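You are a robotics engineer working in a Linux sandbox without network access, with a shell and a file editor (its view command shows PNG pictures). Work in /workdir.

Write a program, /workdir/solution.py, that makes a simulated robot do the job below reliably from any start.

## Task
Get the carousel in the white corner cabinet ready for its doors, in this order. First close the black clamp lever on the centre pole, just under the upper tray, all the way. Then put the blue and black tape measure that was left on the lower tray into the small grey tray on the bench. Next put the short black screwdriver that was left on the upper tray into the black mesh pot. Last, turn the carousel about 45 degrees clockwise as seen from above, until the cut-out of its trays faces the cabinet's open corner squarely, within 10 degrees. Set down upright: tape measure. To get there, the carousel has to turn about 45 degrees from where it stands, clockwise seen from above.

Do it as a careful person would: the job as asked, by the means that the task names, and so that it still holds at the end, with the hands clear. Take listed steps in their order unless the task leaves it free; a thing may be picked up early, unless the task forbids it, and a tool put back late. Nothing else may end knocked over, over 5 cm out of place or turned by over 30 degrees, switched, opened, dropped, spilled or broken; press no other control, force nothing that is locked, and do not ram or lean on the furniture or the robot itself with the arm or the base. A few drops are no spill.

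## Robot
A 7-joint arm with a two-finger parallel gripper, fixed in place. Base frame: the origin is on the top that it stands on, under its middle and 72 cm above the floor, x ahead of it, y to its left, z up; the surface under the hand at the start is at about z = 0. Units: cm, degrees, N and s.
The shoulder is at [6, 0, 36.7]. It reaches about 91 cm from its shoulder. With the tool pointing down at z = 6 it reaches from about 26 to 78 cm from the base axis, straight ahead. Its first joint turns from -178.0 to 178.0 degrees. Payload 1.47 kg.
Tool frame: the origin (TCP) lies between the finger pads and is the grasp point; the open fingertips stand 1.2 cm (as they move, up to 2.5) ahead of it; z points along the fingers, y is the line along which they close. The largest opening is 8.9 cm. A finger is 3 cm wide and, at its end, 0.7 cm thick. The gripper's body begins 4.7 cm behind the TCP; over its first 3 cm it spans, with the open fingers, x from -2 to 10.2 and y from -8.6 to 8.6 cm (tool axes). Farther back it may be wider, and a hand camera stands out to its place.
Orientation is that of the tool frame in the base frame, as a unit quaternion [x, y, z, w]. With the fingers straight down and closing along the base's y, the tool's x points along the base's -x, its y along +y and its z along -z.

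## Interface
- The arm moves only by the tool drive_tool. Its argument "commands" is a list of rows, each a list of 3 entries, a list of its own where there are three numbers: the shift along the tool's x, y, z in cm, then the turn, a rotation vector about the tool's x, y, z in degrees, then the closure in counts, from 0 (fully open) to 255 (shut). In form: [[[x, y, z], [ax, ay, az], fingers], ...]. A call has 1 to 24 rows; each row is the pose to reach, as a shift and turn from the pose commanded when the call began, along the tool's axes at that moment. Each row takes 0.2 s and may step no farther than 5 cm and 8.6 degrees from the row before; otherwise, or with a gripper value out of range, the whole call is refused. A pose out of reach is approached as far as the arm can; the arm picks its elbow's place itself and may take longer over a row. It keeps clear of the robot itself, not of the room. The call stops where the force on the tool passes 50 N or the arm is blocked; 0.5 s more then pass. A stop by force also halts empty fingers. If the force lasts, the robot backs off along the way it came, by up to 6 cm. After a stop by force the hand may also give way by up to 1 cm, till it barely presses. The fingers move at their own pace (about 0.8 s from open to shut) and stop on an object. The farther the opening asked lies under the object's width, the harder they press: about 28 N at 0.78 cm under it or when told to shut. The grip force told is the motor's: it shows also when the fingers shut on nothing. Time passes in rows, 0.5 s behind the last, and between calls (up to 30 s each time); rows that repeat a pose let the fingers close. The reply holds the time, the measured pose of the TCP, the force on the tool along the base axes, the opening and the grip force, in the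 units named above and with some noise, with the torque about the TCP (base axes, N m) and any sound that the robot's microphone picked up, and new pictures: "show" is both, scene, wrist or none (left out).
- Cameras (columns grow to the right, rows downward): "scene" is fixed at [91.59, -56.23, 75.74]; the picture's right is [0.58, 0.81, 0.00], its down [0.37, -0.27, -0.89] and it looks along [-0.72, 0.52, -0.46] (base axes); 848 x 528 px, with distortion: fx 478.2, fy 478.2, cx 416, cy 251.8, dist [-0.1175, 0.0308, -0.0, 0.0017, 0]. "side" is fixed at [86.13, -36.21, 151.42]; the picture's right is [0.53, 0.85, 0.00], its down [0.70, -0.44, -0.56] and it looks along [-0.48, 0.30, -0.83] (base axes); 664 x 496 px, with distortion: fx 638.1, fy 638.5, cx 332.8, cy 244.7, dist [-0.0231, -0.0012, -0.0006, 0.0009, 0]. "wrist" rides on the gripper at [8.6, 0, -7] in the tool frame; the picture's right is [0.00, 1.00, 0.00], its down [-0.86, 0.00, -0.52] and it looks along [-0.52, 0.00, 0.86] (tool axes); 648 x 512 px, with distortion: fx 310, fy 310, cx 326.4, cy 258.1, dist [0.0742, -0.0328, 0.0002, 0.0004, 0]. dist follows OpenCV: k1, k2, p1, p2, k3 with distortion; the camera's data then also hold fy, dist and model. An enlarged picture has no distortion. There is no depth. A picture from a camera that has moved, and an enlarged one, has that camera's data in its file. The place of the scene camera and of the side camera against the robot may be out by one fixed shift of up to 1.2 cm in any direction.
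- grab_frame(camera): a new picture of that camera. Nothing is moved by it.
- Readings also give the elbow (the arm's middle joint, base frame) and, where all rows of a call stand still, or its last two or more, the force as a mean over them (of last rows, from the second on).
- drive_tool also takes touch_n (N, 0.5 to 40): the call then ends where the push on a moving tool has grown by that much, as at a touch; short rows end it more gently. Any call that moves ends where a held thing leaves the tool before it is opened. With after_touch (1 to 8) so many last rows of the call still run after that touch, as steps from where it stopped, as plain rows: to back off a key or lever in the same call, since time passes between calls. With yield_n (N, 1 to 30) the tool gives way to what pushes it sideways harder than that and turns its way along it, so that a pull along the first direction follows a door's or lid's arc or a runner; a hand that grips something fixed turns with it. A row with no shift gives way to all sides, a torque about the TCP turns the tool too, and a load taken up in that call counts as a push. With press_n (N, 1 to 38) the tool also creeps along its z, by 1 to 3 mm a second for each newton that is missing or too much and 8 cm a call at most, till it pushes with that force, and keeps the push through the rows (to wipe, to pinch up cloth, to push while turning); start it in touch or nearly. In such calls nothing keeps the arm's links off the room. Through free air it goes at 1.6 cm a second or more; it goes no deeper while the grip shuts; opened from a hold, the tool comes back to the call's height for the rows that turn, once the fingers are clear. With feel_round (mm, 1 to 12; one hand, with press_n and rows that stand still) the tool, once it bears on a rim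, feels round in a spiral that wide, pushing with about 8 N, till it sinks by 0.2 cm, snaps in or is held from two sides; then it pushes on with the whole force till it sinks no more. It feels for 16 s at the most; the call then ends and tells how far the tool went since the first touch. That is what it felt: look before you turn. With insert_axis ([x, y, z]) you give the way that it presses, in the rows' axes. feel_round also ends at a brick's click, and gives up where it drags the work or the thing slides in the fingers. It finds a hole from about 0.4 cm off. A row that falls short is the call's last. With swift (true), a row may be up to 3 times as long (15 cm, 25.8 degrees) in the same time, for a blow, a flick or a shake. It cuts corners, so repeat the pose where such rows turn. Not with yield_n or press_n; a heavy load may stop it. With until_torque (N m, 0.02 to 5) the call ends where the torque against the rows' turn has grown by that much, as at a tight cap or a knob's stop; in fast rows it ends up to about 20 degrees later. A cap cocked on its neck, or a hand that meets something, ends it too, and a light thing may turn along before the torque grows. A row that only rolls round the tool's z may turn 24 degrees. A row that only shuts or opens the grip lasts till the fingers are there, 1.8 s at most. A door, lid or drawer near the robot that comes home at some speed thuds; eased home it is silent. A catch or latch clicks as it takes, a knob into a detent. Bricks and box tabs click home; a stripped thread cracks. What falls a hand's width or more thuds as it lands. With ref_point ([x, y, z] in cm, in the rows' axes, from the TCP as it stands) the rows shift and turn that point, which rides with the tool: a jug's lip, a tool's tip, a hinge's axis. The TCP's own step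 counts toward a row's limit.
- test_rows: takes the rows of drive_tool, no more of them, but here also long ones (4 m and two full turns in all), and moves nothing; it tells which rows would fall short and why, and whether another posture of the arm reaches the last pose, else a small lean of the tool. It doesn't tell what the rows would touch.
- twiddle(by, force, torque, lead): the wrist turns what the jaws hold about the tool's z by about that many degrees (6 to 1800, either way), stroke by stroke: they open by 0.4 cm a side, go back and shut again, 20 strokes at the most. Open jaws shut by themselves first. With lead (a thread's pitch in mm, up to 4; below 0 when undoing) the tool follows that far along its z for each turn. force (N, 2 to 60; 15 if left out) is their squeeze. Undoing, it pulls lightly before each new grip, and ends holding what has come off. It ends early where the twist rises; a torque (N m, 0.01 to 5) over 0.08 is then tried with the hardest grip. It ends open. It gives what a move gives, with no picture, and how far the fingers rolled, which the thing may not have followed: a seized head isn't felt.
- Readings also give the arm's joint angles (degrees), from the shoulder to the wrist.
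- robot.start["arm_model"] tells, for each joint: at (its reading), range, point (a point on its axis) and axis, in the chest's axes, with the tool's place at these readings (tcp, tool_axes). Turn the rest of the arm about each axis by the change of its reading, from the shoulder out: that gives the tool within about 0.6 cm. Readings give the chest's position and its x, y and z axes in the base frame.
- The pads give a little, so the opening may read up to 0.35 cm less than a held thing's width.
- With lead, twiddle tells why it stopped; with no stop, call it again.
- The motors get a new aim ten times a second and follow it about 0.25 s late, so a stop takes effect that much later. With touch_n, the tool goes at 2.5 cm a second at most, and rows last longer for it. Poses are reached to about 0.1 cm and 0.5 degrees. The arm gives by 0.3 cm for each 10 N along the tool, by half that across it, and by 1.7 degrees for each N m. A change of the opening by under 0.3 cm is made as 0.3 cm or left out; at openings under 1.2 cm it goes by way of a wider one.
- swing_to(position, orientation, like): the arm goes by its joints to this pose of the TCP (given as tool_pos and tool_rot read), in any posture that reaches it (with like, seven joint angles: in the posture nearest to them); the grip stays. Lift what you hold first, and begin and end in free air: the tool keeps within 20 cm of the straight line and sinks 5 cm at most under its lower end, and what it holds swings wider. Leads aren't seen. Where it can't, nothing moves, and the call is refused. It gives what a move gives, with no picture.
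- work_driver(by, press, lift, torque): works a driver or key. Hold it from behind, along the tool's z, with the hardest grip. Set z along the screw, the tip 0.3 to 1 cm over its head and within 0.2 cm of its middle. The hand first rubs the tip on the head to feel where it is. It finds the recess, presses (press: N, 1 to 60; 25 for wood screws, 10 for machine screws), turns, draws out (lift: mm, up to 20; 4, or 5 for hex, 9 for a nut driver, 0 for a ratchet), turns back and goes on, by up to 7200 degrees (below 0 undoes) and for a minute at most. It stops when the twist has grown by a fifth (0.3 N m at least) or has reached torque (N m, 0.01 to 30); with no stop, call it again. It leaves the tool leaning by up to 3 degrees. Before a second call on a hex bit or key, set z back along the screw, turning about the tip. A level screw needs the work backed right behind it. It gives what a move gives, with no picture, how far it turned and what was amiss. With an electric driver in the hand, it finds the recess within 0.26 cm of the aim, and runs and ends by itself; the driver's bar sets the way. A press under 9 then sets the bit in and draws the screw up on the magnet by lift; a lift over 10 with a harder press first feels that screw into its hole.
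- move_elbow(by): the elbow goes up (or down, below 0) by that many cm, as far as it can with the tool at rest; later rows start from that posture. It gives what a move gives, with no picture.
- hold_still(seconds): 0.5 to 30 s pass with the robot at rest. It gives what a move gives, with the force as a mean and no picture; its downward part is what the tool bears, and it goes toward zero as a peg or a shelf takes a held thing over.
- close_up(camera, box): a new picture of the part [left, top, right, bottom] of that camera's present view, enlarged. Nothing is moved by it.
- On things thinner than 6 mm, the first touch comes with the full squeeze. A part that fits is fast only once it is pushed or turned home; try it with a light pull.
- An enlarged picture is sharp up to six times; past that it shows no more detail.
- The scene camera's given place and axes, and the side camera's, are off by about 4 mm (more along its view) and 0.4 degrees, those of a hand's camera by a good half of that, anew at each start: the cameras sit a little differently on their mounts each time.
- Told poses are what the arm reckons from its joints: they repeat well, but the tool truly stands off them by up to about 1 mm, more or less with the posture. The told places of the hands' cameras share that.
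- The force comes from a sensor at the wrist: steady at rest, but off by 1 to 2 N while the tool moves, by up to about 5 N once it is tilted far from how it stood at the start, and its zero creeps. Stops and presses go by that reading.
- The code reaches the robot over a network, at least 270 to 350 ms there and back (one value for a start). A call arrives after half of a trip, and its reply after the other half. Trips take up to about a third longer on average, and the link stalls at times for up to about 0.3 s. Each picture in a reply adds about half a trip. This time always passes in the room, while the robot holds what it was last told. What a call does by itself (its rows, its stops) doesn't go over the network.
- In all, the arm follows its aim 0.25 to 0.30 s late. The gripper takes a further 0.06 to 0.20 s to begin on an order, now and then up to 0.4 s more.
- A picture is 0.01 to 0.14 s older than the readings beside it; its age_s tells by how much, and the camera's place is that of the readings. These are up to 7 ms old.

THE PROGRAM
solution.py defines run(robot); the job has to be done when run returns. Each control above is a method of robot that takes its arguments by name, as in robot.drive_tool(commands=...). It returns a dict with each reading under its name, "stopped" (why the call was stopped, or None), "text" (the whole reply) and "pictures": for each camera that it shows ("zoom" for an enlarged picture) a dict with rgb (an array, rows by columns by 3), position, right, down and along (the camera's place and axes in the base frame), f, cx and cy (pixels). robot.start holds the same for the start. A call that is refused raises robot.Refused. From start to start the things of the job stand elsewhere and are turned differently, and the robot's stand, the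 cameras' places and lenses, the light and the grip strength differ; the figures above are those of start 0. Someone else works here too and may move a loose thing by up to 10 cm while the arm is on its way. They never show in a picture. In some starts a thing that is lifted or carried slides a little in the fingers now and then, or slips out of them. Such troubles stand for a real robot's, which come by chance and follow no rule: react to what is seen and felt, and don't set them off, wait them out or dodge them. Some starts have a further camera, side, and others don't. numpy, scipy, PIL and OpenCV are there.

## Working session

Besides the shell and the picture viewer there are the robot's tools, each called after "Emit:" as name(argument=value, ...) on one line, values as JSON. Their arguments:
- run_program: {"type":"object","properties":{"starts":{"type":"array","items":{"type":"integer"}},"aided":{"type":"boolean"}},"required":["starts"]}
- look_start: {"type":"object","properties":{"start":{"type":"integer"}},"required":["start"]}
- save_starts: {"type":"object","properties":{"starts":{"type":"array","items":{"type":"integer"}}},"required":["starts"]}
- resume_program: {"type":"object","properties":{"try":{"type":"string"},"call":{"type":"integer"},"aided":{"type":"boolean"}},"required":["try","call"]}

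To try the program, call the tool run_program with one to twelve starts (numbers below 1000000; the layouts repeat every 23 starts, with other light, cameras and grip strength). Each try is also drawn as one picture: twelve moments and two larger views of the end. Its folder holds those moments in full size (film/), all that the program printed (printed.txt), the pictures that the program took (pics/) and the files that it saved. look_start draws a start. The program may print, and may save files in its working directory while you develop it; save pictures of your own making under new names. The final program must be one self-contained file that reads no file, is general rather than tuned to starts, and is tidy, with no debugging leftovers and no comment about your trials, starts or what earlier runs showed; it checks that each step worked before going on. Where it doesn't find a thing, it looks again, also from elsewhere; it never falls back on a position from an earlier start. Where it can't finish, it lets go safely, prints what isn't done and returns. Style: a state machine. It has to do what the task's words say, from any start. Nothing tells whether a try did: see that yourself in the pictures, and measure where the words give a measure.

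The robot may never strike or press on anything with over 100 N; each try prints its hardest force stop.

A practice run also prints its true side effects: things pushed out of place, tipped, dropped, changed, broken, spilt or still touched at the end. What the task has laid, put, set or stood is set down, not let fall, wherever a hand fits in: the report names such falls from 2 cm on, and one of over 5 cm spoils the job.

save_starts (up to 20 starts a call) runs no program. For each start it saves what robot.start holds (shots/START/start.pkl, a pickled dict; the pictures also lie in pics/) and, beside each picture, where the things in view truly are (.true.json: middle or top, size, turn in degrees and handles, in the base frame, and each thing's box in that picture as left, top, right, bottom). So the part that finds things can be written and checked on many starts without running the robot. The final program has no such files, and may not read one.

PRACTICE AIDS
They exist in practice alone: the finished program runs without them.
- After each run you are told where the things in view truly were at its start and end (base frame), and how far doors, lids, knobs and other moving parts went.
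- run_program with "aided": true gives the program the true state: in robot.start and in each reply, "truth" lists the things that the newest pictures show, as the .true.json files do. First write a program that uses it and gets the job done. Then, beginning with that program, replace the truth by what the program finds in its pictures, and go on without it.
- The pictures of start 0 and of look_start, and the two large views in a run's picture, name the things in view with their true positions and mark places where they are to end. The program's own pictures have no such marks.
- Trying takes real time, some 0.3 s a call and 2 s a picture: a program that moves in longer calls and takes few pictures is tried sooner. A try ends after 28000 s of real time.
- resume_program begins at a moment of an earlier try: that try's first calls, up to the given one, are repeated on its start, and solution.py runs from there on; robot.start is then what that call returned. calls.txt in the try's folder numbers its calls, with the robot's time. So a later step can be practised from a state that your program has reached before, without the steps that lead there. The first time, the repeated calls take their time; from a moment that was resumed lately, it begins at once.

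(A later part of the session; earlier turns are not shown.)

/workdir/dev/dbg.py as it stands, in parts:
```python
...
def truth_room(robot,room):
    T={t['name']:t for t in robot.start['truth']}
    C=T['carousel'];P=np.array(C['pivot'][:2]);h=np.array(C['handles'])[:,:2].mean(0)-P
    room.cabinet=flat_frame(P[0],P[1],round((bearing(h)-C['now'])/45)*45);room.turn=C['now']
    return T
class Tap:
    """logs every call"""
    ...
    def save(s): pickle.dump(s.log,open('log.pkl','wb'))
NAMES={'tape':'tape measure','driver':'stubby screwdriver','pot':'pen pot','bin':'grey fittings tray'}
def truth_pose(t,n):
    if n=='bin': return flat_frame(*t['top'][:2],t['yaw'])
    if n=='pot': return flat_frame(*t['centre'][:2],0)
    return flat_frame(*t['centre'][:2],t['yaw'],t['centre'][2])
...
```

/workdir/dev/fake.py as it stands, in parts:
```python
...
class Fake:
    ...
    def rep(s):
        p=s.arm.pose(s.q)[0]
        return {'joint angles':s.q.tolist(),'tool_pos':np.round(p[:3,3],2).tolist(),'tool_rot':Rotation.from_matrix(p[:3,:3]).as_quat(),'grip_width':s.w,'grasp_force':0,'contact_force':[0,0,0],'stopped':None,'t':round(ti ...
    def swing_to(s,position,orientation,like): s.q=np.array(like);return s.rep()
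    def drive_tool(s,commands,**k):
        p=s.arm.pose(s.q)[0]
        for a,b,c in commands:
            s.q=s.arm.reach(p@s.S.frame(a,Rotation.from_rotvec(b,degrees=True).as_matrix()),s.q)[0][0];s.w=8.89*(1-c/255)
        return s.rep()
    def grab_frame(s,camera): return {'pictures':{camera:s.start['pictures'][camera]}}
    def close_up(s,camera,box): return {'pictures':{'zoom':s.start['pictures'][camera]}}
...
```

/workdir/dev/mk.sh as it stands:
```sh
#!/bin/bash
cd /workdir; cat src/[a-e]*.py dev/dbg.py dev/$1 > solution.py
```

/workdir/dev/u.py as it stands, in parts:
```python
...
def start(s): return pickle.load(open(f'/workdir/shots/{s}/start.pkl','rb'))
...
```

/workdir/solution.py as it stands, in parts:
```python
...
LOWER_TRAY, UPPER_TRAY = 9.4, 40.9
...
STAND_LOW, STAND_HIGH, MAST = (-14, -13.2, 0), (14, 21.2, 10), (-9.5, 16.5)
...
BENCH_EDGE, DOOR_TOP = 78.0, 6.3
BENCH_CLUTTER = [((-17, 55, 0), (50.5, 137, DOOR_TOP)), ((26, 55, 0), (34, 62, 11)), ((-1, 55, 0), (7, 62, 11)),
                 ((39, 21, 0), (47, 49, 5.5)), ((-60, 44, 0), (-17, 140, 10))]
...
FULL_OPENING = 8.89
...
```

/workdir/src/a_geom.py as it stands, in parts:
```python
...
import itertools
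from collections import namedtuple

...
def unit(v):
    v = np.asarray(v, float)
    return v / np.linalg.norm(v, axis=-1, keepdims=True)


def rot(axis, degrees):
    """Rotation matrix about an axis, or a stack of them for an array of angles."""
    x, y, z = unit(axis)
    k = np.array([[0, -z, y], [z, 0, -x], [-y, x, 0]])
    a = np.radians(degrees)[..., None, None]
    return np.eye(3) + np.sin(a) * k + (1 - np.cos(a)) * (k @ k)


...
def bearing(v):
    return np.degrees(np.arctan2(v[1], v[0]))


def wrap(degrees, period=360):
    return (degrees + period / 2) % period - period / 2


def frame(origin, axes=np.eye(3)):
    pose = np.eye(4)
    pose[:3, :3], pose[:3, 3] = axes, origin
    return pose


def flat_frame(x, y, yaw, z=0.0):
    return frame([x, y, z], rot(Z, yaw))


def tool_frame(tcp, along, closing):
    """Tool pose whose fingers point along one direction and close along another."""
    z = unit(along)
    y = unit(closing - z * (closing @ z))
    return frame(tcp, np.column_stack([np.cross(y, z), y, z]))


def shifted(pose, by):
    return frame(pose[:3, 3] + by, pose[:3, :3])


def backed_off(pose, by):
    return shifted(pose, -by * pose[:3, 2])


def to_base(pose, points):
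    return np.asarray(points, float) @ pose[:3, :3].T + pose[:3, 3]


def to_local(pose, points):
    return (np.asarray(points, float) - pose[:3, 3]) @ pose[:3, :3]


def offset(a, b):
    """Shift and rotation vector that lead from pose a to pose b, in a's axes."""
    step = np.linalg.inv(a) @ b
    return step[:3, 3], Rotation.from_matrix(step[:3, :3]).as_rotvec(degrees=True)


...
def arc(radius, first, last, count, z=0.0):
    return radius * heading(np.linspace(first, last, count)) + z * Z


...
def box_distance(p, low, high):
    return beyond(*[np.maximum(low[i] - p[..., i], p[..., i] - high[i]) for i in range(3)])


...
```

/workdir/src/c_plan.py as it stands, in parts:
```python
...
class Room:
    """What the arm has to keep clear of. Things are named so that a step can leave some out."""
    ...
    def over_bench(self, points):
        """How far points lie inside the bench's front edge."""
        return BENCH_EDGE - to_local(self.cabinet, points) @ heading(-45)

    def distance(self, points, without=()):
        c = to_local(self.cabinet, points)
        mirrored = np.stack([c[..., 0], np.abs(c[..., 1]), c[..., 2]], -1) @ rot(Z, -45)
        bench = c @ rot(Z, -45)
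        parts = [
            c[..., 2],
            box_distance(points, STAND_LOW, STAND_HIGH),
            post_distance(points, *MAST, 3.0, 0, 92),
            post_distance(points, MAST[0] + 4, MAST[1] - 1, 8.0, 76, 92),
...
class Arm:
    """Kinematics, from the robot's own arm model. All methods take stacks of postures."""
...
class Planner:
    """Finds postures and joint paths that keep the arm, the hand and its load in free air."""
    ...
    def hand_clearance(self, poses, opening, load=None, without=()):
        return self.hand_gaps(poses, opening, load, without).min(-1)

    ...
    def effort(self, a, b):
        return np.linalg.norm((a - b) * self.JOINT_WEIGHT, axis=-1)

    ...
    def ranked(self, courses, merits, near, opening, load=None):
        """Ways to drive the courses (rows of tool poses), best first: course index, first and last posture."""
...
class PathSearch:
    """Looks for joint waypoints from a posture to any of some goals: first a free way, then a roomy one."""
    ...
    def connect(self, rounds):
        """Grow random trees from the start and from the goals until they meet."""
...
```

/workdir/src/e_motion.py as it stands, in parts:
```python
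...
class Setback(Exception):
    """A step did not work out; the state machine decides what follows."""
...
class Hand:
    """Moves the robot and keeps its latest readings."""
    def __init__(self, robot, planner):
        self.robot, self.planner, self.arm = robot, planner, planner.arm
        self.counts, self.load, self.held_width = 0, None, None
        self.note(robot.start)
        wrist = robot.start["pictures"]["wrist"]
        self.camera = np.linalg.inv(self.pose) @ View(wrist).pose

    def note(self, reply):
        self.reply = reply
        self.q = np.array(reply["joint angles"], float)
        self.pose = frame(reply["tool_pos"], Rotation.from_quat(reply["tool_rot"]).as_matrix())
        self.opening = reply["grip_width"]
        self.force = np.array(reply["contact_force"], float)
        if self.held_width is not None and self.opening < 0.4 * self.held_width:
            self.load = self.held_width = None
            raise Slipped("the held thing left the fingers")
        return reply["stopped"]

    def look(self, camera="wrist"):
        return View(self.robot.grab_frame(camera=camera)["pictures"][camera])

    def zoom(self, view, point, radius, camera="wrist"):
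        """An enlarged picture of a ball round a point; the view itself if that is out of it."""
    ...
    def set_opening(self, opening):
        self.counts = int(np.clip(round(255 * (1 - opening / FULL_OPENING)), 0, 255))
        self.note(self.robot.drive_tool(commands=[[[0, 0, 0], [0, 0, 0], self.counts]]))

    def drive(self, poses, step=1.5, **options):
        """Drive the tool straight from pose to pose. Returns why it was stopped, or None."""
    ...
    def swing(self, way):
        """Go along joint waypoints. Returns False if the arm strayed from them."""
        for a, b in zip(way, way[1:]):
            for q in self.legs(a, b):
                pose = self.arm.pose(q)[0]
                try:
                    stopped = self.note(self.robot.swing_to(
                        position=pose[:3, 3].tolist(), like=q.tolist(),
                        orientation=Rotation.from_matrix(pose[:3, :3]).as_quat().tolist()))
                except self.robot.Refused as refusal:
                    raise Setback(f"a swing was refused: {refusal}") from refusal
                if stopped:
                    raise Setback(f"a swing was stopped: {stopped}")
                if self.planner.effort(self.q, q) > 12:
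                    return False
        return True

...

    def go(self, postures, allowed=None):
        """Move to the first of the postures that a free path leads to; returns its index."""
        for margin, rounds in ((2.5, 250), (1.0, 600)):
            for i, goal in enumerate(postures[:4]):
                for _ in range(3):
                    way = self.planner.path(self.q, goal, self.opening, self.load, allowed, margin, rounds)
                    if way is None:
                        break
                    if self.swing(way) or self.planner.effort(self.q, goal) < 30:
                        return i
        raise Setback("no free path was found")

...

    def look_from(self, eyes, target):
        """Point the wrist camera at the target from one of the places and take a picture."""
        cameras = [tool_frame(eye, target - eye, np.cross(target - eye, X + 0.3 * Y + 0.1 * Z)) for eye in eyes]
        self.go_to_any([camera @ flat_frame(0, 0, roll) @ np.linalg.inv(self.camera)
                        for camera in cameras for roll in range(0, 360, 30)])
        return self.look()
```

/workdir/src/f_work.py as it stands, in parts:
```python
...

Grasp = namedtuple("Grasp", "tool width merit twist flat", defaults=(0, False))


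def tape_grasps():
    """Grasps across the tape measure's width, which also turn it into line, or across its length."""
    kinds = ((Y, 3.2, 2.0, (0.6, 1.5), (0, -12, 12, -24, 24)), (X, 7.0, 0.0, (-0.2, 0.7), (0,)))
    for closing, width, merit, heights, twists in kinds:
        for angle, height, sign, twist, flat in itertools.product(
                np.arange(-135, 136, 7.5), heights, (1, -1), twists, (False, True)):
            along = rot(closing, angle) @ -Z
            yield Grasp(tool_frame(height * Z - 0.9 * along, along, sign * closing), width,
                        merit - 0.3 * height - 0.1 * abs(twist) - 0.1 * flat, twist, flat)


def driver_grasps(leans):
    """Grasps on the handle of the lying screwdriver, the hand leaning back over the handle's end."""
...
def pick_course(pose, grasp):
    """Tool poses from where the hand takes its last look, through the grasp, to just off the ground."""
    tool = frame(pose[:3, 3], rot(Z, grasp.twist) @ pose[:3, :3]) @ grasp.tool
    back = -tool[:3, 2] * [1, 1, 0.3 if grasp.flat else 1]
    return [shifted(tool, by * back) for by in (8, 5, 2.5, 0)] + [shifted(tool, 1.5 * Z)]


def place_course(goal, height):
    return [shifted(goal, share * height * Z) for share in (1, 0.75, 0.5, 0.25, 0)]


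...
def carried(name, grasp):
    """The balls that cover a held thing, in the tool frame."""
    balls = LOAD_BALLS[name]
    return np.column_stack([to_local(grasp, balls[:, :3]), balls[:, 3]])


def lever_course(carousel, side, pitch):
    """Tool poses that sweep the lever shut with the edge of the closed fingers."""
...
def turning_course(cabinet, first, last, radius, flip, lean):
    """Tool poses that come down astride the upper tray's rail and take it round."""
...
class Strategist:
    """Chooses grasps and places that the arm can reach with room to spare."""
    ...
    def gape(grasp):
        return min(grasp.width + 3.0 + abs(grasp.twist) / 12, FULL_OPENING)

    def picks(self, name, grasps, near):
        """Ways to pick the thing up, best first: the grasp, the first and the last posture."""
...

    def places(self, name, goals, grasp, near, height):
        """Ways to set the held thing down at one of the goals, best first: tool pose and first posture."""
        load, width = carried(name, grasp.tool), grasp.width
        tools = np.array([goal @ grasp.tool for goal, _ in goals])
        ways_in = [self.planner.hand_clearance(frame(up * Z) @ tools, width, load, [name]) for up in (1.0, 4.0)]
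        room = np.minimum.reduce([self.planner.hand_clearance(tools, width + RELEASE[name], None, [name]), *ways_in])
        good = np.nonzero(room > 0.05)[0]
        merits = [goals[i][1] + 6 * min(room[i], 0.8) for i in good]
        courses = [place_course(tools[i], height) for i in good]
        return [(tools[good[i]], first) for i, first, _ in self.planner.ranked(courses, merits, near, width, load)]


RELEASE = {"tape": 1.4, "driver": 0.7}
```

```bash
cd /workdir; python3 - <<'E'
s=open('src/e_motion.py').read()
a=s.index('    def go(self');b=s.index('    def look_from')
s=s[:a]+'''    def go(self, postures):
        """Move to one of the postures by a free path; returns its index."""
        for _ in range(4):
            way = PathSearch(self.planner, self.q, postures, self.opening, self.load).find(120)
            if way is None:
                break
            if self.swing(way):
                return int(np.argmin(self.planner.effort(np.array(postures), way[-1])))
        raise Setback("no free path was found")

    def go_to_any(self, poses):
        """Move to whichever of the tool poses is easiest to reach with room to spare."""
        poses = np.array(poses)
        room = self.planner.hand_clearance(poses, self.opening, self.load)
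        good = room > 1.5
        ways = self.planner.ranked(poses[good, None], np.minimum(room[good], 3), self.q, self.opening, self.load)
        if not ways:
            raise Setback("no posture reaches the place")
        self.go([first for _, first, _ in ways[:6]])

'''+s[b:]
s=s.replace('''                if self.planner.effort(self.q, q) > 12:
                    return False
''','''                if self.planner.effort(self.q, q) > 12 and q is not way[-1]:
                    return False
''')
s=s.replace('''        self.counts, self.load, self.held_width = 0, None, None
''','''        self.counts, self.load = 0, None
''')
s=s.replace('''        if self.held_width is not None and self.opening < 0.4 * self.held_width:
            self.load = self.held_width = None
''','''        if self.load is not None and self.opening < 0.25:
            self.load = None
''')
open('src/e_motion.py','w').write(s)

s=open('src/f_work.py').read()
s=s.replace('''RELEASE = {"tape": 1.4, "driver": 0.7}
''','')
s=s.replace('''Grasp = namedtuple("Grasp", "tool width merit twist flat", defaults=(0, False))
''','''Grasp = namedtuple("Grasp", "tool width merit twist flat", defaults=(0, False))
RECEPTACLE = {"tape": "bin", "driver": "pot"}
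RELEASE_GAP = {"tape": 1.4, "driver": 0.7}
HOVER = {"tape": 9.0, "driver": 12.5}
''').replace("RELEASE[name]","RELEASE_GAP[name]")
s=s.replace("(0, -12, 12, -24, 24))","(0, -11, 11, -22, 22, -33, 33))").replace("(Y, 3.2, 2.0, (0.6, 1.5),","(Y, 3.2, 2.0, (0.6, 1.7),")
s=s.replace('''    return [shifted(tool, by * back) for by in (8, 5, 2.5, 0)] + [shifted(tool, 1.5 * Z)]''','''    lift = max(1.5, CLUTTER_TOP + 5.5 - tool[2, 3])
    return [shifted(tool, by * back) for by in (8, 5, 2.5, 0)] + [shifted(tool, up * Z) for up in (lift / 2, lift)]''')
s=s.replace('''    """Tool poses from where the hand takes its last look, through the grasp, to just off the ground."""''','''    """Tool poses from where the hand takes its last look, through the grasp, to where the thing is lifted."""''')
s=s.rstrip()+'''

    def stages(self, name):
        """Places near the thing, on what it rests on, from which it can be picked up in the usual way."""
        pose = self.room.things[name]
        usual = next(driver_grasps([50])).tool if name == "driver" else tool_frame(Z, rot(Y, -52) @ -Z, Y)
        half_height = DRIVER_RADIUS if name == "driver" else TAPE_HALF_HEIGHT
        level = self.room.level_under(pose[:3, 3])
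        ahead = bearing(self.room.cabinet[:3, 0]) + 190 if level > DOOR_TOP else bearing(pose[:3, 3])
        turns = range(-40, 41, 10) if level > DOOR_TOP else range(0, 360, 30)
        for x, y, turn in itertools.product(range(-12, 13, 4), range(-12, 13, 4), turns):
            goal = flat_frame(pose[0, 3] + x, pose[1, 3] + y, ahead + turn, level + half_height)
            around = goal[:3, 3] + arc(7, 0, 330, 12)
            if all(self.room.level_under(p) == level for p in around):
                room = self.planner.hand_clearance(goal @ usual, FULL_OPENING, None, [name])
                if room > 0.3:
                    yield goal, -0.05 * np.hypot(x, y) - 0.02 * abs(turn) * (level > DOOR_TOP)

    def transfer(self, name, near):
        """A grasp, a posture to begin it from, and whether the thing first has to be laid better."""
        direct = list(tape_grasps() if name == "tape" else driver_grasps([55, 50, 60, 45, 40]))
        rough = direct if name == "tape" else list(driver_grasps([0, 15, -15, 30, -30, 45, -45]))
        for grasps, staged in ((direct, False), (rough, True)):
            goals = self.goals(name, staged)
            for grasp, first, last in self.picks(name, grasps, near) if goals else []:
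                ways = self.places(name, goals, grasp, last, staged)
                if ways and self.connected(name, grasp, last, [q for _, q in ways]):
                    return grasp, first, staged
        raise Setback(f"no way was found to move the {name}")

    def goals(self, name, staged):
        if staged:
            return list(self.stages(name))
        return list((tape_places if name == "tape" else driver_places)(self.room.things[RECEPTACLE[name]]))

    def connected(self, name, grasp, start, goals):
        pose = self.room.things.pop(name)
        search = PathSearch(self.planner, start, goals, grasp.width, carried(name, grasp.tool))
        found = search.connect(40) is not None
        self.room.things[name] = pose
        return found
'''
s=s.replace("def places(self, name, goals, grasp, near, height):","def places(self, name, goals, grasp, near, staged):")
s=s.replace("courses = [place_course(tools[i], height) for i in good]","courses = [place_course(tools[i], staged or HOVER[name]) for i in good]")
s=s.replace('''def place_course(goal, height):
''','''def place_course(goal, height):
    height = max(height, 2.0, CLUTTER_TOP + 5.5 - goal[2, 3])
''').replace("staged or HOVER[name]","0 if staged else HOVER[name]")
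open('src/f_work.py','w').write(s)

s=open('src/c_plan.py').read()
s=s.replace('''    def distance(self, points, without=()):''','''    def level_under(self, point):
        """Height of the surface under a point; minus infinity off the bench."""
        on_tray = outside_rail(to_local(self.carousel, point)) < 0
        in_bench = to_local(self.cabinet, point) @ rot(Z, -45)
        levels = [(UPPER_TRAY, on_tray), (LOWER_TRAY, on_tray),
                  (STAND_HIGH[2], box_distance(point * [1, 1, 0], STAND_LOW, STAND_HIGH) <= 0),
                  (DOOR_TOP, box_distance(in_bench * [1, 1, 0], *BENCH_CLUTTER[0]) <= 0),
                  (0.0, self.over_bench(point) > 0)]
        return next((level for level, under in levels if under and level < point[2]), -np.inf)

    def distance(self, points, without=()):''')
open('src/c_plan.py','w').write(s)
E
cat > src/h_job.py <<'E'
# ---------------------------------------------------------------- the job

class Job:
    """The state machine. Each state is a method that returns the next state."""

    TRIES = 8
    WORDS = {"lever": "closing the clamp lever", "tape": "putting the tape measure into the grey tray",
             "driver": "putting the screwdriver into the pot", "turn": "turning the carousel square"}

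    def __init__(self, robot):
        self.room = Room()
        self.planner = Planner(Arm(robot.start), self.room)
        self.hand = Hand(robot, self.planner)
        self.eyes = Eyes(self.hand)
        self.strategist = Strategist(self.planner)
        self.to_do = list(self.WORDS)
        self.grasp, self.staged = None, False

    @property
    def step(self):
        return self.to_do[0]

    def run(self):
        state, visits = self.survey, Counter()
        while state:
            key = (state.__name__, *self.to_do[:1])
            visits[key] += 1
            if visits[key] > self.TRIES:
                return self.give_up()
            print(*key)
            try:
                state = state()
            except Slipped as setback:
                print("  setback:", setback)
                state = self.pick
            except Setback as setback:
                print("  setback:", setback)
        print("The job is done.")

    def next_step(self):
        if not self.to_do:
            return None
        return {"lever": self.close_lever, "turn": self.turn_carousel}.get(self.step, self.pick)

    def finish_step(self):
        self.to_do.pop(0)
        return self.next_step()

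    def survey(self):
        self.eyes.locate_cabinet()
        for name in ("driver", "pot", "bin", "tape"):
            self.eyes.find(name)
        return self.check_lever

    def close_lever(self):
        hand = self.hand
        hand.set_opening(0)
        courses = np.array([lever_course(self.room.carousel, side, pitch)
                            for side in (90, 80, 70, 60, 50) for pitch in (-8, 0, 8, 16)])
        room = np.minimum(self.planner.hand_clearance(courses[:, 0], 0),
                          self.planner.hand_clearance(courses, 0, None, ["lever", "hub"]).min(1))
        good = np.nonzero(room > 0.5)[0]
        ways = self.planner.ranked(courses[good], np.minimum(room[good], 2) - good // 4 * 0.3, hand.q, 0)
        if not ways:
            raise Setback("the lever is out of reach")
        course = courses[good[ways[hand.go([first for _, first, _ in ways[:5]])][0]]]
        inward = unit((self.room.cabinet[:3, 3] - course[-1, :3, 3]) * [1, 1, 0])
        hand.drive(course[1:-1], step=0.6, touch_n=35)
        hand.drive([course[-1], shifted(course[-1], 1.2 * inward)], step=0.25, touch_n=25)
        hand.drive([shifted(course[-1], -4 * inward)])
        self.room.lever_opening = 0.0
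        hand.set_opening(FULL_OPENING)
        return self.check_lever

    def check_lever(self):
        self.eyes.measure_lever()
        return self.finish_step() if self.room.lever_opening < 4 else self.close_lever

    def pick(self):
        name, hand = self.step, self.hand
        hand.set_opening(FULL_OPENING)
        planned = self.eyes.find(name)
        grasp, first, self.staged = self.strategist.transfer(name, hand.q)
        print("  grasp", grasp.width, grasp.twist, grasp.flat, np.round(np.degrees(np.arccos(-(planned @ grasp.tool)[2, 2]))), self.staged)
        hand.go([first])
        pose = self.eyes.confirm(name)
        if not alike(pose, planned):
            raise Setback(f"the {name} has been moved")
        course = pick_course(pose, grasp)
        hand.set_opening(self.strategist.gape(grasp))
        stopped = hand.drive(course[:4], touch_n=7)
        if stopped and np.linalg.norm(offset(hand.pose, course[3])[0]) > 0.8:
            hand.drive(course[:1])
            raise Setback("the hand met something on its way in")
        hand.set_opening(0)
        if abs(hand.opening - grasp.width) > 0.7:
            hand.set_opening(self.strategist.gape(grasp))
            hand.drive(course[:1])
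            raise Setback(f"the fingers did not close on the {name} as expected")
        self.grasp, hand.load = grasp, carried(name, grasp.tool)
        del self.room.things[name]
        hand.drive(course[-1:])
        return self.place

    def place(self):
        name, hand = self.step, self.hand
        goals = self.goals if self.staged else self.strategist.goals(name, False)
        ways = self.strategist.places(name, goals, self.grasp, hand.q, self.staged)
        if not ways:
            raise Setback(f"no way was found to set the {name} down")
        goal = ways[hand.go([first for _, first in ways])][0]
        if not self.staged:
            planned = self.room.things[RECEPTACLE[name]]
            pose = self.eyes.confirm(RECEPTACLE[name])
            if not alike(pose, planned):
                raise Setback(f"the {RECEPTACLE[name]} has been moved")
            goal = pose @ np.linalg.inv(planned) @ goal
        above = frame([*goal[:2, 3], hand.pose[2, 3]], goal[:3, :3])
        hand.drive([above])
        hand.drive([shifted(goal, 1.2 * Z)], touch_n=4)
        hand.drive([shifted(goal, -1.0 * Z)], step=0.15, touch_n=2.5)
        self.room.things[name] = hand.pose @ np.linalg.inv(self.grasp.tool)
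        hand.load = None
        hand.set_opening(hand.opening + RELEASE_GAP[name] + 0.2)
        hand.drive([backed_off(hand.pose, 1.0 * (name == "tape")), above])
        hand.set_opening(FULL_OPENING)
        return self.pick if self.staged else self.check_placed

    def check_placed(self):
        return self.finish_step() if self.eyes.is_placed(self.step) else self.pick

    def turn_carousel(self):
        hand, turn = self.hand, self.room.turn
        courses = np.array([turning_course(self.room.cabinet, turn, -0.7 * np.sign(turn), radius, flip, lean)
                            for radius in (29, 26, 32, 23) for flip in (1, -1) for lean in (0, 15, 30)])
        hand.set_opening(4.0)
        room = self.planner.hand_clearance(courses[:, [0, -1]], 4.0).min(1)
        good = np.nonzero(room > 1)[0]
        ways = self.planner.ranked(courses[good], -0.2 * (good // 6 + good % 3), hand.q, 4.0)
        if not ways:
            raise Setback("the carousel's rail is out of reach")
        course = courses[good[ways[hand.go([first for _, first, _ in ways[:5]])][0]]]
        if hand.drive(course[1:3], touch_n=6):
            hand.drive(course[:1])
            return self.check_turn
        hand.set_opening(1.3)
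        hand.drive(course[3:-2], step=0.6, touch_n=30)
        self.room.turn = 0.0
        hand.set_opening(4.0)
        hand.drive([shifted(hand.pose, 7 * Z)])
        hand.set_opening(FULL_OPENING)
        return self.check_turn

    def check_turn(self):
        self.eyes.measure_turn()
        return self.finish_step() if abs(self.room.turn) < 5 else self.turn_carousel

    def give_up(self):
        print("Not done:", "; ".join(self.WORDS[step] for step in self.to_do))


def alike(a, b):
    shift, spin = offset(a, b)
    return np.linalg.norm(shift) < 1.5 and np.linalg.norm(spin) < 10


def run(robot):
    Job(robot).run()
E
python3 - <<'E'
s=open('/workdir/src/h_job.py').read()
s=s.replace('''        hand.go([first])
        pose = self.eyes.confirm(name)''','''        self.goals = self.strategist.goals(name, self.staged)
        hand.go([first])
        pose = self.eyes.confirm(name)''')
open('/workdir/src/h_job.py','w').write(s)
s=open('/workdir/src/a_geom.py').read()
s=s.replace("import namedtuple","import Counter, namedtuple")
open('/workdir/src/a_geom.py','w').write(s)
E
cat > dev/aid.py <<'E'
class Eyes:
    """truth-based stand-in"""
    def __init__(s,hand): s.hand=hand;s.room=hand.planner.room;s.robot=hand.robot;s.T={t['name']:t for t in s.robot.start['truth']};s.at=None
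    def upd(s):
        for t in s.robot.log[-1]['truth'] or []: s.T[t['name']]=t
    def go(s,tag):
        C=lambda *p: to_base(s.room.cabinet,p);s.robot.tag=tag
        if s.at==(tag,s.hand.reply['t']): v=s.hand.look()
        elif tag=='upper': v=s.hand.look_from([C(42,0,72),C(42,-4,70)],C(18,-4,41))
        elif tag=='lower': v=s.hand.look_from([C(50,4,33),C(52,8,33),C(48,8,32)],C(22,-6,12))
        else:
            b=s.room.cabinet@flat_frame(0,0,-45);v=s.hand.look_from([to_base(b,[60,72,48])],to_base(b,[65,68,0]))
        s.at=(tag,s.hand.reply['t']);s.upd();return v
    def locate_cabinet(s): truth_room(s.robot,s.room)
    def take(s,v,n):
        p=s.room.things[n]=truth_pose(s.T[NAMES[n]],n);s.hand.zoom(v,p[:3,3]+(4*Z if n=='pot' else 0),{'bin':11,'pot':9}.get(n,7));print('  truth',s.T[NAMES[n]]);return p
    def find(s,n): return s.take(s.go({'tape':'lower','driver':'upper'}.get(n,'bench')),n)
    def confirm(s,n): s.robot.tag='confirm '+n;v=s.hand.look();s.upd();return s.take(v,n)
    def measure_lever(s):
        v=s.go('lower');s.hand.zoom(v,to_base(s.room.cabinet,(5,-5,30)),9);s.upd();s.room.lever_opening=s.T['tray clamp lever']['now'];print('  lever',s.room.lever_opening,s.T['carousel']['now'])
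    def measure_turn(s): s.go('upper');s.room.turn=wrap(s.T['carousel']['now']);print('  turn',s.room.turn)
    def is_placed(s,n):
        v=s.go('bench');s.take(v,n);s.take(v,RECEPTACLE[n]);return True
def run(robot):
    robot=Tap(robot)
    try: Job(robot).run()
    finally: robot.save()
E
sed -i 's/src\/\[a-e\]\*.py/src\/[a-h]*.py/' dev/mk.sh; dev/mk.sh aid.py
python3 - <<'E'
s=open('/workdir/dev/fake.py').read()
s=s.replace("s.w=8.89*(1-c/255)","s.w=max(8.89*(1-c/255),3.3 if c==255 else 0)")
s=s.replace("return {'pictures':{camera:s.start['pictures'][camera]}}","s.start['truth'][[t['name'] for t in s.start['truth']].index('tray clamp lever')]['now']=70 if s.t<1 else 0;s.start['truth'][[t['name'] for t in s.start['truth']].index('carousel')]['now']=45 if s.t<40 else 0;return {'pictures':{camera:s.start['pictures'][camera]}}").replace("        p=s.arm.pose(s.q)[0]\n        for a,b,c","        p=s.arm.pose(s.q)[0];s.t+=1\n        for a,b,c")
open('/workdir/dev/fake.py','w').write(s)
E
cd dev; time python3 fake.py 4 2>&1 | cut -c1-170 | grep -v swing | head -120
```

```text
===== 4
survey lever
  truth {'name': 'stubby screwdriver', 'centre': [11.9, 53.2, 42.6], 'size': [9.5, 3.6, 3.3], 'yaw': 104.0, 'tilt': 0, 'foot_top_z': [40.9, 44.2], 'handles': [[12.5, 50.7
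  truth {'name': 'pen pot', 'centre': [18.3, -22.3, 4.9], 'size': [8.0, 8.0, 9.8], 'yaw': -67.0, 'tilt': 0, 'foot_top_z': [0.0, 9.8], 'box': [389, 322, 436, 393]}
  truth {'name': 'grey fittings tray', 'top': [35.0, -33.1, 0.3], 'size': [9.4, 13.4], 'yaw': -145.0}
  truth {'name': 'tape measure', 'centre': [10.1, 45.4, 12.7], 'size': [7.2, 3.2, 6.7], 'yaw': 169.0, 'tilt': 1, 'foot_top_z': [9.4, 16.1], 'box': [455, 212, 481, 235]}
check_lever lever
  lever 70 45
close_lever lever
  #18 drive 1.1 1 [24.55, 22.95, 24.76] F [0, 0, 0] w 3.3 0  
  #31 drive 5.6 24 [15.46, 64.14, 26.81] F [0, 0, 0] w 3.3 0  
  #32 drive 5.6 5 [16.89, 65.41, 27.26] F [0, 0, 0] w 3.3 0  
  #33 drive 5.6 13 [18.79, 67.14, 27.93] F [0, 0, 0] w 3.3 0  
  #34 drive 5.6 5 [14.93, 63.65, 27.92] F [0, 0, 0] w 3.3 0  
  #35 drive 5.6 1 [14.93, 63.65, 27.92] F [0, 0, 0] w 8.89 0  
check_lever lever
  lever 0 45
pick tape
  #41 drive 6.6 1 [28.35, 29.39, 24.56] F [0, 0, 0] w 8.89 0  
  truth {'name': 'tape measure', 'centre': [10.1, 45.4, 12.7], 'size': [7.2, 3.2, 6.7], 'yaw': 169.0, 'tilt': 1, 'foot_top_z': [9.4, 16.1], 'box': [455, 212, 481, 235]}
  grasp 3.2 0 True 52.0 False
  truth {'name': 'tape measure', 'centre': [10.1, 45.4, 12.7], 'size': [7.2, 3.2, 6.7], 'yaw': 169.0, 'tilt': 1, 'foot_top_z': [9.4, 16.1], 'box': [455, 212, 481, 235]}
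  #49 drive 9.3 1 [17.03, 44.05, 15.31] F [0, 0, 0] w 6.2055686274509805 0  
  #50 drive 9.3 8 [10.8, 45.27, 13.85] F [0, 0, 0] w 6.2055686274509805 0  
  #51 drive 9.3 1 [10.8, 45.27, 13.85] F [0, 0, 0] w 3.3 0  
  #52 drive 9.3 2 [10.8, 45.26, 15.34] F [0, 0, 0] w 3.3 0  
place tape
  truth {'name': 'grey fittings tray', 'top': [35.0, -33.1, 0.3], 'size': [9.4, 13.4], 'yaw': -145.0}
  #64 drive 11.8 2 [35.25, -33.77, 13.8] F [0, 0, 0] w 3.3 0  
  #65 drive 11.8 7 [35.24, -33.77, 6.0] F [0, 0, 0] w 3.3 0  
  #66 drive 11.9 16 [35.25, -33.77, 3.79] F [0, 0, 0] w 3.3 0  
  #67 drive 11.9 1 [35.25, -33.77, 3.79] F [0, 0, 0] w 4.91564705882353 0  
  #68 drive 11.9 9 [35.24, -33.77, 13.8] F [0, 0, 0] w 4.91564705882353 0  
  #69 drive 11.9 1 [35.24, -33.77, 13.8] F [0, 0, 0] w 8.89 0  
check_placed tape
  truth {'name': 'tape measure', 'centre': [10.1, 45.4, 12.7], 'size': [7.2, 3.2, 6.7], 'yaw': 169.0, 'tilt': 1, 'foot_top_z': [9.4, 16.1], 'box': [455, 212, 481, 235]}
  truth {'name': 'grey fittings tray', 'top': [35.0, -33.1, 0.3], 'size': [9.4, 13.4], 'yaw': -145.0}
pick driver
  #74 drive 12.0 1 [29.36, -27.68, 37.61] F [0, 0, 0] w 8.89 0  
  truth {'name': 'stubby screwdriver', 'centre': [11.9, 53.2, 42.6], 'size': [9.5, 3.6, 3.3], 'yaw': 104.0, 'tilt': 0, 'foot_top_z': [40.9, 44.2], 'handles': [[12.5, 50.7
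  grasp 3.4 0 False 55.0 False
  truth {'name': 'stubby screwdriver', 'centre': [11.9, 53.2, 42.6], 'size': [9.5, 3.6, 3.3], 'yaw': 104.0, 'tilt': 0, 'foot_top_z': [40.9, 44.2], 'handles': [[12.5, 50.7
  #87 drive 14.3 1 [14.39, 43.2, 48.54] F [0, 0, 0] w 6.414745098039216 0  
  #88 drive 14.3 9 [12.81, 49.55, 43.96] F [0, 0, 0] w 6.414745098039216 0  
  #89 drive 14.3 1 [12.81, 49.55, 43.96] F [0, 0, 0] w 3.3 0  
  #90 drive 14.3 2 [12.81, 49.56, 45.45] F [0, 0, 0] w 3.3 0  
place driver
  truth {'name': 'pen pot', 'centre': [18.3, -22.3, 4.9], 'size': [8.0, 8.0, 9.8], 'yaw': -67.0, 'tilt': 0, 'foot_top_z': [0.0, 9.8], 'box': [389, 322, 436, 393]}
  #98 drive 15.4 2 [18.48, -22.19, 22.06] F [0, 0, 0] w 3.3 0  
  #99 drive 15.4 9 [18.49, -22.2, 10.76] F [0, 0, 0] w 3.3 0  
  #100 drive 15.5 16 [18.49, -22.19, 8.57] F [0, 0, 0] w 3.3 0  
  #101 drive 15.5 1 [18.49, -22.19, 8.57] F [0, 0, 0] w 4.183529411764706 0  
  #102 drive 15.5 11 [18.49, -22.19, 22.06] F [0, 0, 0] w 4.183529411764706 0  
  #103 drive 15.5 1 [18.49, -22.19, 22.06] F [0, 0, 0] w 8.89 0  
check_placed driver
  truth {'name': 'stubby screwdriver', 'centre': [11.9, 53.2, 42.6], 'size': [9.5, 3.6, 3.3], 'yaw': 104.0, 'tilt': 0, 'foot_top_z': [40.9, 44.2], 'handles': [[12.5, 50.7
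  truth {'name': 'pen pot', 'centre': [18.3, -22.3, 4.9], 'size': [8.0, 8.0, 9.8], 'yaw': -67.0, 'tilt': 0, 'foot_top_z': [0.0, 9.8], 'box': [389, 322, 436, 393]}
turn_carousel turn
  #108 drive 15.6 1 [24.86, -25.24, 38.17] F [0, 0, 0] w 4.009215686274509 0  
  #118 drive 20.1 5 [29.0, 43.3, 45.8] F [0, 0, 0] w 4.009215686274509 0  
  #119 drive 20.1 1 [29.0, 43.3, 45.8] F [0, 0, 0] w 1.2899215686274514 0  
  #120 drive 20.1 24 [18.06, 42.36, 45.8] F [0, 0, 0] w 1.2899215686274514 0  
  #121 drive 20.1 23 [8.03, 45.56, 45.8] F [0, 0, 0] w 1.2899215686274514 0  
  #122 drive 20.1 1 [8.03, 45.56, 45.8] F [0, 0, 0] w 4.009215686274509 0  
  #123 drive 20.2 6 [8.03, 45.56, 52.8] F [0, 0, 0] w 4.009215686274509 0  
  #124 drive 20.2 1 [8.03, 45.56, 52.8] F [0, 0, 0] w 8.89 0  
check_turn turn
  turn 45.0
turn_carousel turn
  #128 drive 21.2 1 [23.67, 33.17, 63.01] F [0, 0, 0] w 4.009215686274509 0  
  #130 drive 21.4 5 [29.0, 43.3, 45.8] F [0, 0, 0] w 4.009215686274509 0  
  #131 drive 21.4 1 [29.0, 43.3, 45.8] F [0, 0, 0] w 1.2899215686274514 0  
  #132 drive 21.4 24 [18.06, 42.36, 45.8] F [0, 0, 0] w 1.2899215686274514 0  
  #133 drive 21.4 23 [8.03, 45.56, 45.8] F [0, 0, 0] w 1.2899215686274514 0  
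  #134 drive 21.4 1 [8.03, 45.56, 45.8] F [0, 0, 0] w 4.009215686274509 0  
  #135 drive 21.4 6 [8.03, 45.56, 52.8] F [0, 0, 0] w 4.009215686274509 0  
  #136 drive 21.5 1 [8.03, 45.56, 52.8] F [0, 0, 0] w 8.89 0  
check_turn turn
  turn 0.0
The job is done.
real	0m22.474s
user	0m22.389s
sys	0m0.156s
```

```bash
cd /workdir; python3 - <<'E'
s=open('src/e_motion.py').read()
s=s.replace('''        room = self.planner.hand_clearance(poses, self.opening, self.load)
        good = room > 1.5
        ways = self.planner.ranked(poses[good, None], np.minimum(room[good], 3), self.q, self.opening, self.load)
''','''        opening = FULL_OPENING if self.load is None else self.opening
        room = self.planner.hand_clearance(poses, opening, self.load)
        good = room > 1.5
        ways = self.planner.ranked(poses[good, None], np.minimum(room[good], 3), self.q, opening, self.load)
''')
s=s.replace('''        self.go([first for _, first, _ in ways[:6]])
''','''        self.go([first for _, first, _ in ways[:6]])
        if self.load is None and self.counts:
            self.set_opening(FULL_OPENING)
''')
s=s.replace('"""Move to whichever of the tool poses is easiest to reach with room to spare."""','"""Move to whichever of the tool poses is easiest to reach, and open an empty hand there."""')
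open('src/e_motion.py','w').write(s)
s=open('src/h_job.py').read()
s=s.replace("        hand.set_opening(FULL_OPENING)\n","")
s=s.replace('''        hand.go([first])
        pose = self.eyes.confirm(name)''','''        hand.set_opening(self.strategist.gape(grasp))
        hand.go([first])
        pose = self.eyes.confirm(name)''')
s=s.replace('''        course = pick_course(pose, grasp)
        hand.set_opening(self.strategist.gape(grasp))
''','''        course = pick_course(pose, grasp)
''')
open('src/h_job.py','w').write(s)
E
dev/mk.sh aid.py
```

```text
(no output)
```

Emit:
run_program(starts=[0,4], aided=true)

```text
start 0: the program ran to its end; ended at 296 s after 163 calls; force stops 0; side effects: pot tipped; pot on the floor; stubby screwdriver on the floor; pot was pushed out of place; pot was dropped, not set down; picture: runs/007_start0/film.png
truly, at the start (base frame, cm): tray clamp lever middle [14.2, 63.0, 30.8], turned to 70.0 degrees (shut 0.0, open 70.0); tape measure middle [20.8, 35.5, 12.7], turned 128.0 degrees; grey fittings tray top [27.4, -26.9, 0.3], turned -54.0 degrees; stubby screwdriver middle [13.5, 45.8, 42.6], turned -141.0 degrees; pen pot middle [9.9, -18.9, 4.9], turned 19.0 degrees; carousel middle [18.8, 71.3, 16.2], turned to 45.0 degrees (shut 0.0, open 360.0); upper left door holder middle [24.1, 48.3, 82.1], turned to 18.0 degrees (shut 0.0, open 19.0)
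truly, at the end (base frame, cm): tray clamp lever middle [16.7, 69.5, 31.4], turned to 0.0 degrees (shut 0.0, open 70.0); tape measure middle [27.3, -26.8, 3.7], turned 35.0 degrees; grey fittings tray top [27.2, -27.0, 0.3], turned -54.0 degrees; stubby screwdriver middle [-39.8, -51.4, -70.3], turned 168.0 degrees; pen pot middle [-23.0, -85.4, -67.1], turned 35.0 degrees; carousel middle [21.0, 72.4, 16.2], turned to -0.1 degrees (shut 0.0, open 360.0); upper right door holder middle [34.2, 51.7, 82.1], turned to 0.1 degrees (shut 0.0, open 19.0); upper left door holder middle [8.1, 51.7, 82.1], turned to 0.1 degrees (shut 0.0, open 19.0)
truly, parts that move: tray clamp lever turns from 0 (shut) to 70 (open) degrees: 70 at the start, -0 to 70 on the way, 0 at the end; carousel turns from 0 (shut) to 360 (open) degrees: 45 at the start, -0.1 to 45 on the way, -0.1 at the end; upper left door holder turns from 0 (shut) to 19 (open) degrees: 18 at the start, 0.1 to 18 on the way, 0.1 at the end; upper carousel tray slides from 0 (shut) to 120 (open) mm: -70 at the start, -70 to -70 on the way, -70 at the end; screwdriver reverse button slides from 0 (shut) to 3 (open) mm: -0 at the start, -0 to -0 on the way, -0 at the end; screwdriver forward button slides from 0 (shut) to 3 (open) mm: -0 at the start, -0 to -0 on the way, -0 at the end; lower left door holder turns from 0 (shut) to 19 (open) degrees: 18 at the start, 0.1 to 18 on the way, 0.1 at the end; lower right door holder turns from 0 (shut) to 19 (open) degrees: 18 at the start, 18 to 18 on the way, 18 at the end
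1 [9.95, -18.96, 21.77] F [0.0, 0.0, -2.1] w 4.12 0.1  
check_placed driver
  #136 swing 233.6 [-6, -32, -52, 127, 0, 82, -97] dev 0.5 [25.93, -26.93, 38.04] 4.15 
  #137 drive 239.5 1 [25.92, -26.9, 37.94] F [0.2, 0.3, -2.2] w 4.2 0.1  
  truth {'name': 'stubby screwdriver', 'centre': [25.8, -26.5, 33.9], 'size': [9.5, 3.6, 3.3], 'yaw': -146.0, 'tilt': 61, 'foot_top_z': [28.8, 39.0], 'handles': [[26.9, -25.7, 36.1]]}
  truth {'name': 'pen pot', 'centre': [25.5, -26.9, 33.7], 'size': [8.0, 8.0, 9.8], 'yaw': -54.0, 'tilt': 5, 'foot_top_z': [28.3, 39.2]}
turn_carousel turn
  #141 drive 242.2 1 [25.9, -26.95, 38.03] F [-0.1, 0.0, -0.1] w 3.92 0.1  ['heard: thud, thud']
  #142 swing 250.7 [7, -26, -20, 120, 8, 81, -75] dev 0.2 [42.53, -5.21, 46.94] 3.92 
  #143 swing 253.1 [21, -20, 11, 112, 17, 80, -54] dev 0.6 [36.92, 27.23, 50.1] 3.92 
  #144 swing 255.2 [20, -15, 25, 105, 18, 81, -44] dev 0.4 [30.8, 36.6, 49.89] 3.92 
  #145 swing 256.5 [19, -13, 31, 107, 14, 81, -43] dev 1.8 [29.21, 37.19, 46.99] 3.92 
  #146 swing 258.2 [6, 8, 65, 93, -12, 74, -29] dev 0.7 [28.62, 48.92, 46.06] 3.92 
  #147 swing 259.6 [4, 19, 75, 90, -20, 71, -31] dev 1.7 [27.28, 52.88, 46.54] 3.92 
  #148 swing 261.0 [-1, 34, 91, 88, -33, 79, -23] dev 2.6 [28.16, 51.84, 46.35] 3.92 
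  #149 swing 262.2 [-5, 43, 100, 89, -42, 87, -11] dev 2.5 [28.67, 48.99, 46.11] 3.92 
  #150 swing 263.5 [-7, 50, 108, 92, -49, 93, -1] dev 3.0 [29.3, 46.32, 46.07] 3.92 
  #151 swing 264.6 [-10, 55, 115, 94, -52, 98, 5] dev 3.1 [29.26, 44.03, 47.03] 3.92 
  #152 swing 265.8 [-11, 59, 122, 93, -55, 102, 9] dev 3.0 [30.23, 42.57, 50.77] 3.92 
  #153 swing 266.9 [-9, 60, 124, 92, -57, 102, 11] dev 3.3 [29.02, 43.32, 51.78] 3.92 
  #154 drive 270.5 5 [29.01, 43.26, 45.85] F [-0.3, 0.0, 0.0] w 3.92 0.0  
  #155 drive 272.1 1 [29.0, 43.26, 45.85] F [-0.4, 0.1, 0.0] w 1.32 0.2  
  #156 drive 277.9 24 [17.6, 42.42, 45.76] F [-0.4, 0.3, -0.1] w 1.32 0.1  
  #157 drive 283.2 22 [7.98, 45.66, 45.89] F [-0.4, 0.1, -0.1] w 1.32 0.3  ['heard: thud, thud, thud, thud']
  #158 drive 284.6 1 [7.97, 45.65, 45.87] F [-0.3, 0.1, 0.0] w 4.0 0.0  
  #159 drive 286.6 6 [8.01, 45.57, 52.87] F [-0.2, 0.2, -0.5] w 4.0 0.0  
check_turn turn
  #160 swing 290.2 [-13, 40, 129, 105, -26, 92, -11] dev 0.2 [4.39, 40.02, 51.47] 4.0 
  #161 swing 293.4 [-21, 61, 131, 84, -20, 101, -107] dev 23.6 [23.68, 34.73, 64.2] 4.0 
  #162 drive 295.1 1 [23.65, 34.76, 64.18] F [-0.5, 0.8, -0.5] w 8.88 0.0  
  turn -0.09999999999999432
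The job is done.

start 4: the program ran to its end; ended at 237 s after 132 calls; force stops 0; side effects: pot was dropped, not set down; stubby screwdriver was dropped, not set down; picture: runs/007_start4/film.png
truly, at the start (base frame, cm): tray clamp lever middle [14.2, 63.0, 30.8], turned to 70.0 degrees (shut 0.0, open 70.0); tape measure middle [10.1, 45.4, 12.7], turned 169.0 degrees; grey fittings tray top [35.0, -33.1, 0.3], turned -145.0 degrees; stubby screwdriver middle [11.9, 53.2, 42.6], turned 104.0 degrees; pen pot middle [18.3, -22.3, 4.9], turned -67.0 degrees; carousel middle [18.8, 71.3, 16.2], turned to 45.0 degrees (shut 0.0, open 360.0); upper left door holder middle [24.1, 48.3, 82.1], turned to 18.0 degrees (shut 0.0, open 19.0); upper carousel tray middle [18.0, 72.5, 40.0], slid to -7.0 (shut 0.0, open 12.0)
truly, at the end (base frame, cm): tray clamp lever middle [16.7, 69.5, 31.4], turned to 0.0 degrees (shut 0.0, open 70.0); tape measure middle [35.3, -33.5, 3.7], turned 112.0 degrees; grey fittings tray top [35.7, -34.0, 0.3], turned -141.0 degrees; stubby screwdriver middle [20.6, -24.6, 3.9], turned -59.0 degrees; pen pot middle [21.1, -24.1, 4.9], turned -64.0 degrees; carousel middle [21.0, 72.4, 16.2], turned to 0.0 degrees (shut 0.0, open 360.0); upper left door holder middle [8.1, 51.7, 82.1], turned to 0.0 degrees (shut 0.0, open 19.0); upper right door holder middle [34.3, 51.7, 82.1], turned to 0.0 degrees (shut 0.0, open 19.0)
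truly, parts that move: tray clamp lever turns from 0 (shut) to 70 (open) degrees: 70 at the start, -0 to 70 on the way, 0 at the end; carousel turns from 0 (shut) to 360 (open) degrees: 45 at the start, 0 to 45.7 on the way, 0 at the end; upper left door holder turns from 0 (shut) to 19 (open) degrees: 18 at the start, 0 to 18 on the way, 0 at the end; upper carousel tray slides from 0 (shut) to 120 (open) mm: -70 at the start, -70 to -70 on the way, -70 at the end; upper right door holder turns from 0 (shut) to 19 (open) degrees: 18 at the start, 0 to 18 on the way, 0 at the end; screwdriver reverse button slides from 0 (shut) to 3 (open) mm: -0 at the start, -0 to -0 on the way, -0 at the end; lower left door holder turns from 0 (shut) to 19 (open) degrees: 18 at the start, 0 to 18 on the way, 0 at the end; lower right door holder turns from 0 (shut) to 19 (open) degrees: 18 at the start, 18 to 18 on the way, 18 at the end
-22.31, 21.79] F [0.2, 0.7, -1.8] w 4.04 0.1  
check_placed driver
  #105 swing 179.4 [-73, -17, 4, 126, 22, 87, -119] dev 0.3 [25.85, -26.79, 38.02] 4.04 
  #106 drive 185.3 1 [25.85, -26.84, 38.02] F [-0.3, 0.8, -1.4] w 4.2 0.0  
  truth {'name': 'stubby screwdriver', 'centre': [26.4, -25.6, 33.2], 'size': [9.5, 3.6, 3.3], 'yaw': -141.0, 'tilt': 64, 'foot_top_z': [28.2, 38.2], 'handles': [[27.3, -24.9, 35.5]]}
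  truth {'name': 'pen pot', 'centre': [25.9, -26.2, 32.9], 'size': [8.0, 8.0, 9.8], 'yaw': -75.0, 'tilt': 6, 'foot_top_z': [27.5, 38.3]}
turn_carousel turn
  #110 drive 188.0 1 [25.85, -26.82, 38.08] F [0.1, 0.7, 0.2] w 3.89 0.0  ['heard: thud']
  #111 swing 194.7 [-70, -17, 8, 123, 20, 88, -113] dev 0.9 [28.97, -25.3, 39.35] 3.89 
  #112 swing 195.9 [-68, -15, 14, 122, 18, 89, -107] dev 1.0 [31.73, -22.91, 38.85] 3.89 
  #113 swing 197.7 [-60, -2, 54, 125, 2, 88, -74] dev 3.9 [36.9, -2.73, 28.62] 3.89 
  #114 swing 199.6 [-52, 12, 94, 128, -15, 87, -41] dev 1.2 [30.96, 17.05, 26.64] 3.89 
  #115 swing 200.8 [-49, 12, 97, 125, -20, 87, -39] dev 0.9 [32.27, 19.86, 28.4] 3.89 
  #116 swing 202.1 [-41, 15, 97, 112, -26, 87, -38] dev 0.4 [37.29, 26.85, 35.41] 3.89 
  #117 swing 203.3 [-40, 16, 96, 110, -24, 88, -40] dev 0.5 [36.94, 28.18, 36.33] 3.89 
  #118 swing 204.6 [-39, 18, 97, 108, -23, 86, -44] dev 0.6 [36.57, 30.77, 37.32] 3.89 
  #119 swing 205.8 [-36, 25, 101, 104, -31, 77, -39] dev 0.4 [39.14, 37.24, 42.01] 3.89 
  #120 swing 207.3 [-34, 36, 109, 103, -38, 74, -20] dev 1.2 [36.82, 41.82, 46.52] 3.89 
  #121 swing 208.6 [-31, 44, 116, 104, -41, 70, -4] dev 1.1 [32.38, 45.13, 50.18] 3.89 
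  #122 swing 209.9 [-29, 48, 119, 106, -42, 69, 3] dev 1.4 [29.0, 46.32, 51.85] 3.89 
  #123 drive 213.4 6 [29.03, 46.28, 45.72] F [-0.4, 0.1, 0.7] w 3.89 0.1  
  #124 drive 214.9 1 [29.01, 46.27, 45.74] F [-0.4, 0.4, 0.5] w 1.27 0.1  
  #125 drive 220.9 24 [16.78, 45.41, 45.76] F [-0.2, 0.4, 0.7] w 1.27 0.0  
  #126 drive 224.8 14 [10.21, 47.71, 45.79] F [-0.1, 0.4, 0.4] w 1.27 0.1  ['heard: thud, thud, thud, thud']
  #127 drive 226.3 1 [10.22, 47.71, 45.78] F [0.0, 0.3, 0.4] w 3.96 0.1  
  #128 drive 228.4 6 [10.18, 47.71, 52.84] F [-0.2, 0.6, 0.2] w 3.96 0.0  
check_turn turn
  #129 swing 231.1 [-44, 43, 140, 112, -24, 73, -11] dev 1.3 [16.14, 41.05, 56.92] 3.96 
  #130 swing 235.0 [-49, 67, 136, 117, -10, 71, -88] dev 104.9 [20.77, 33.27, 61.45] 3.96 
  #131 drive 236.7 1 [20.76, 33.28, 61.44] F [-0.3, -1.0, 1.1] w 8.88 0.1  
  turn 0.0
The job is done.
```

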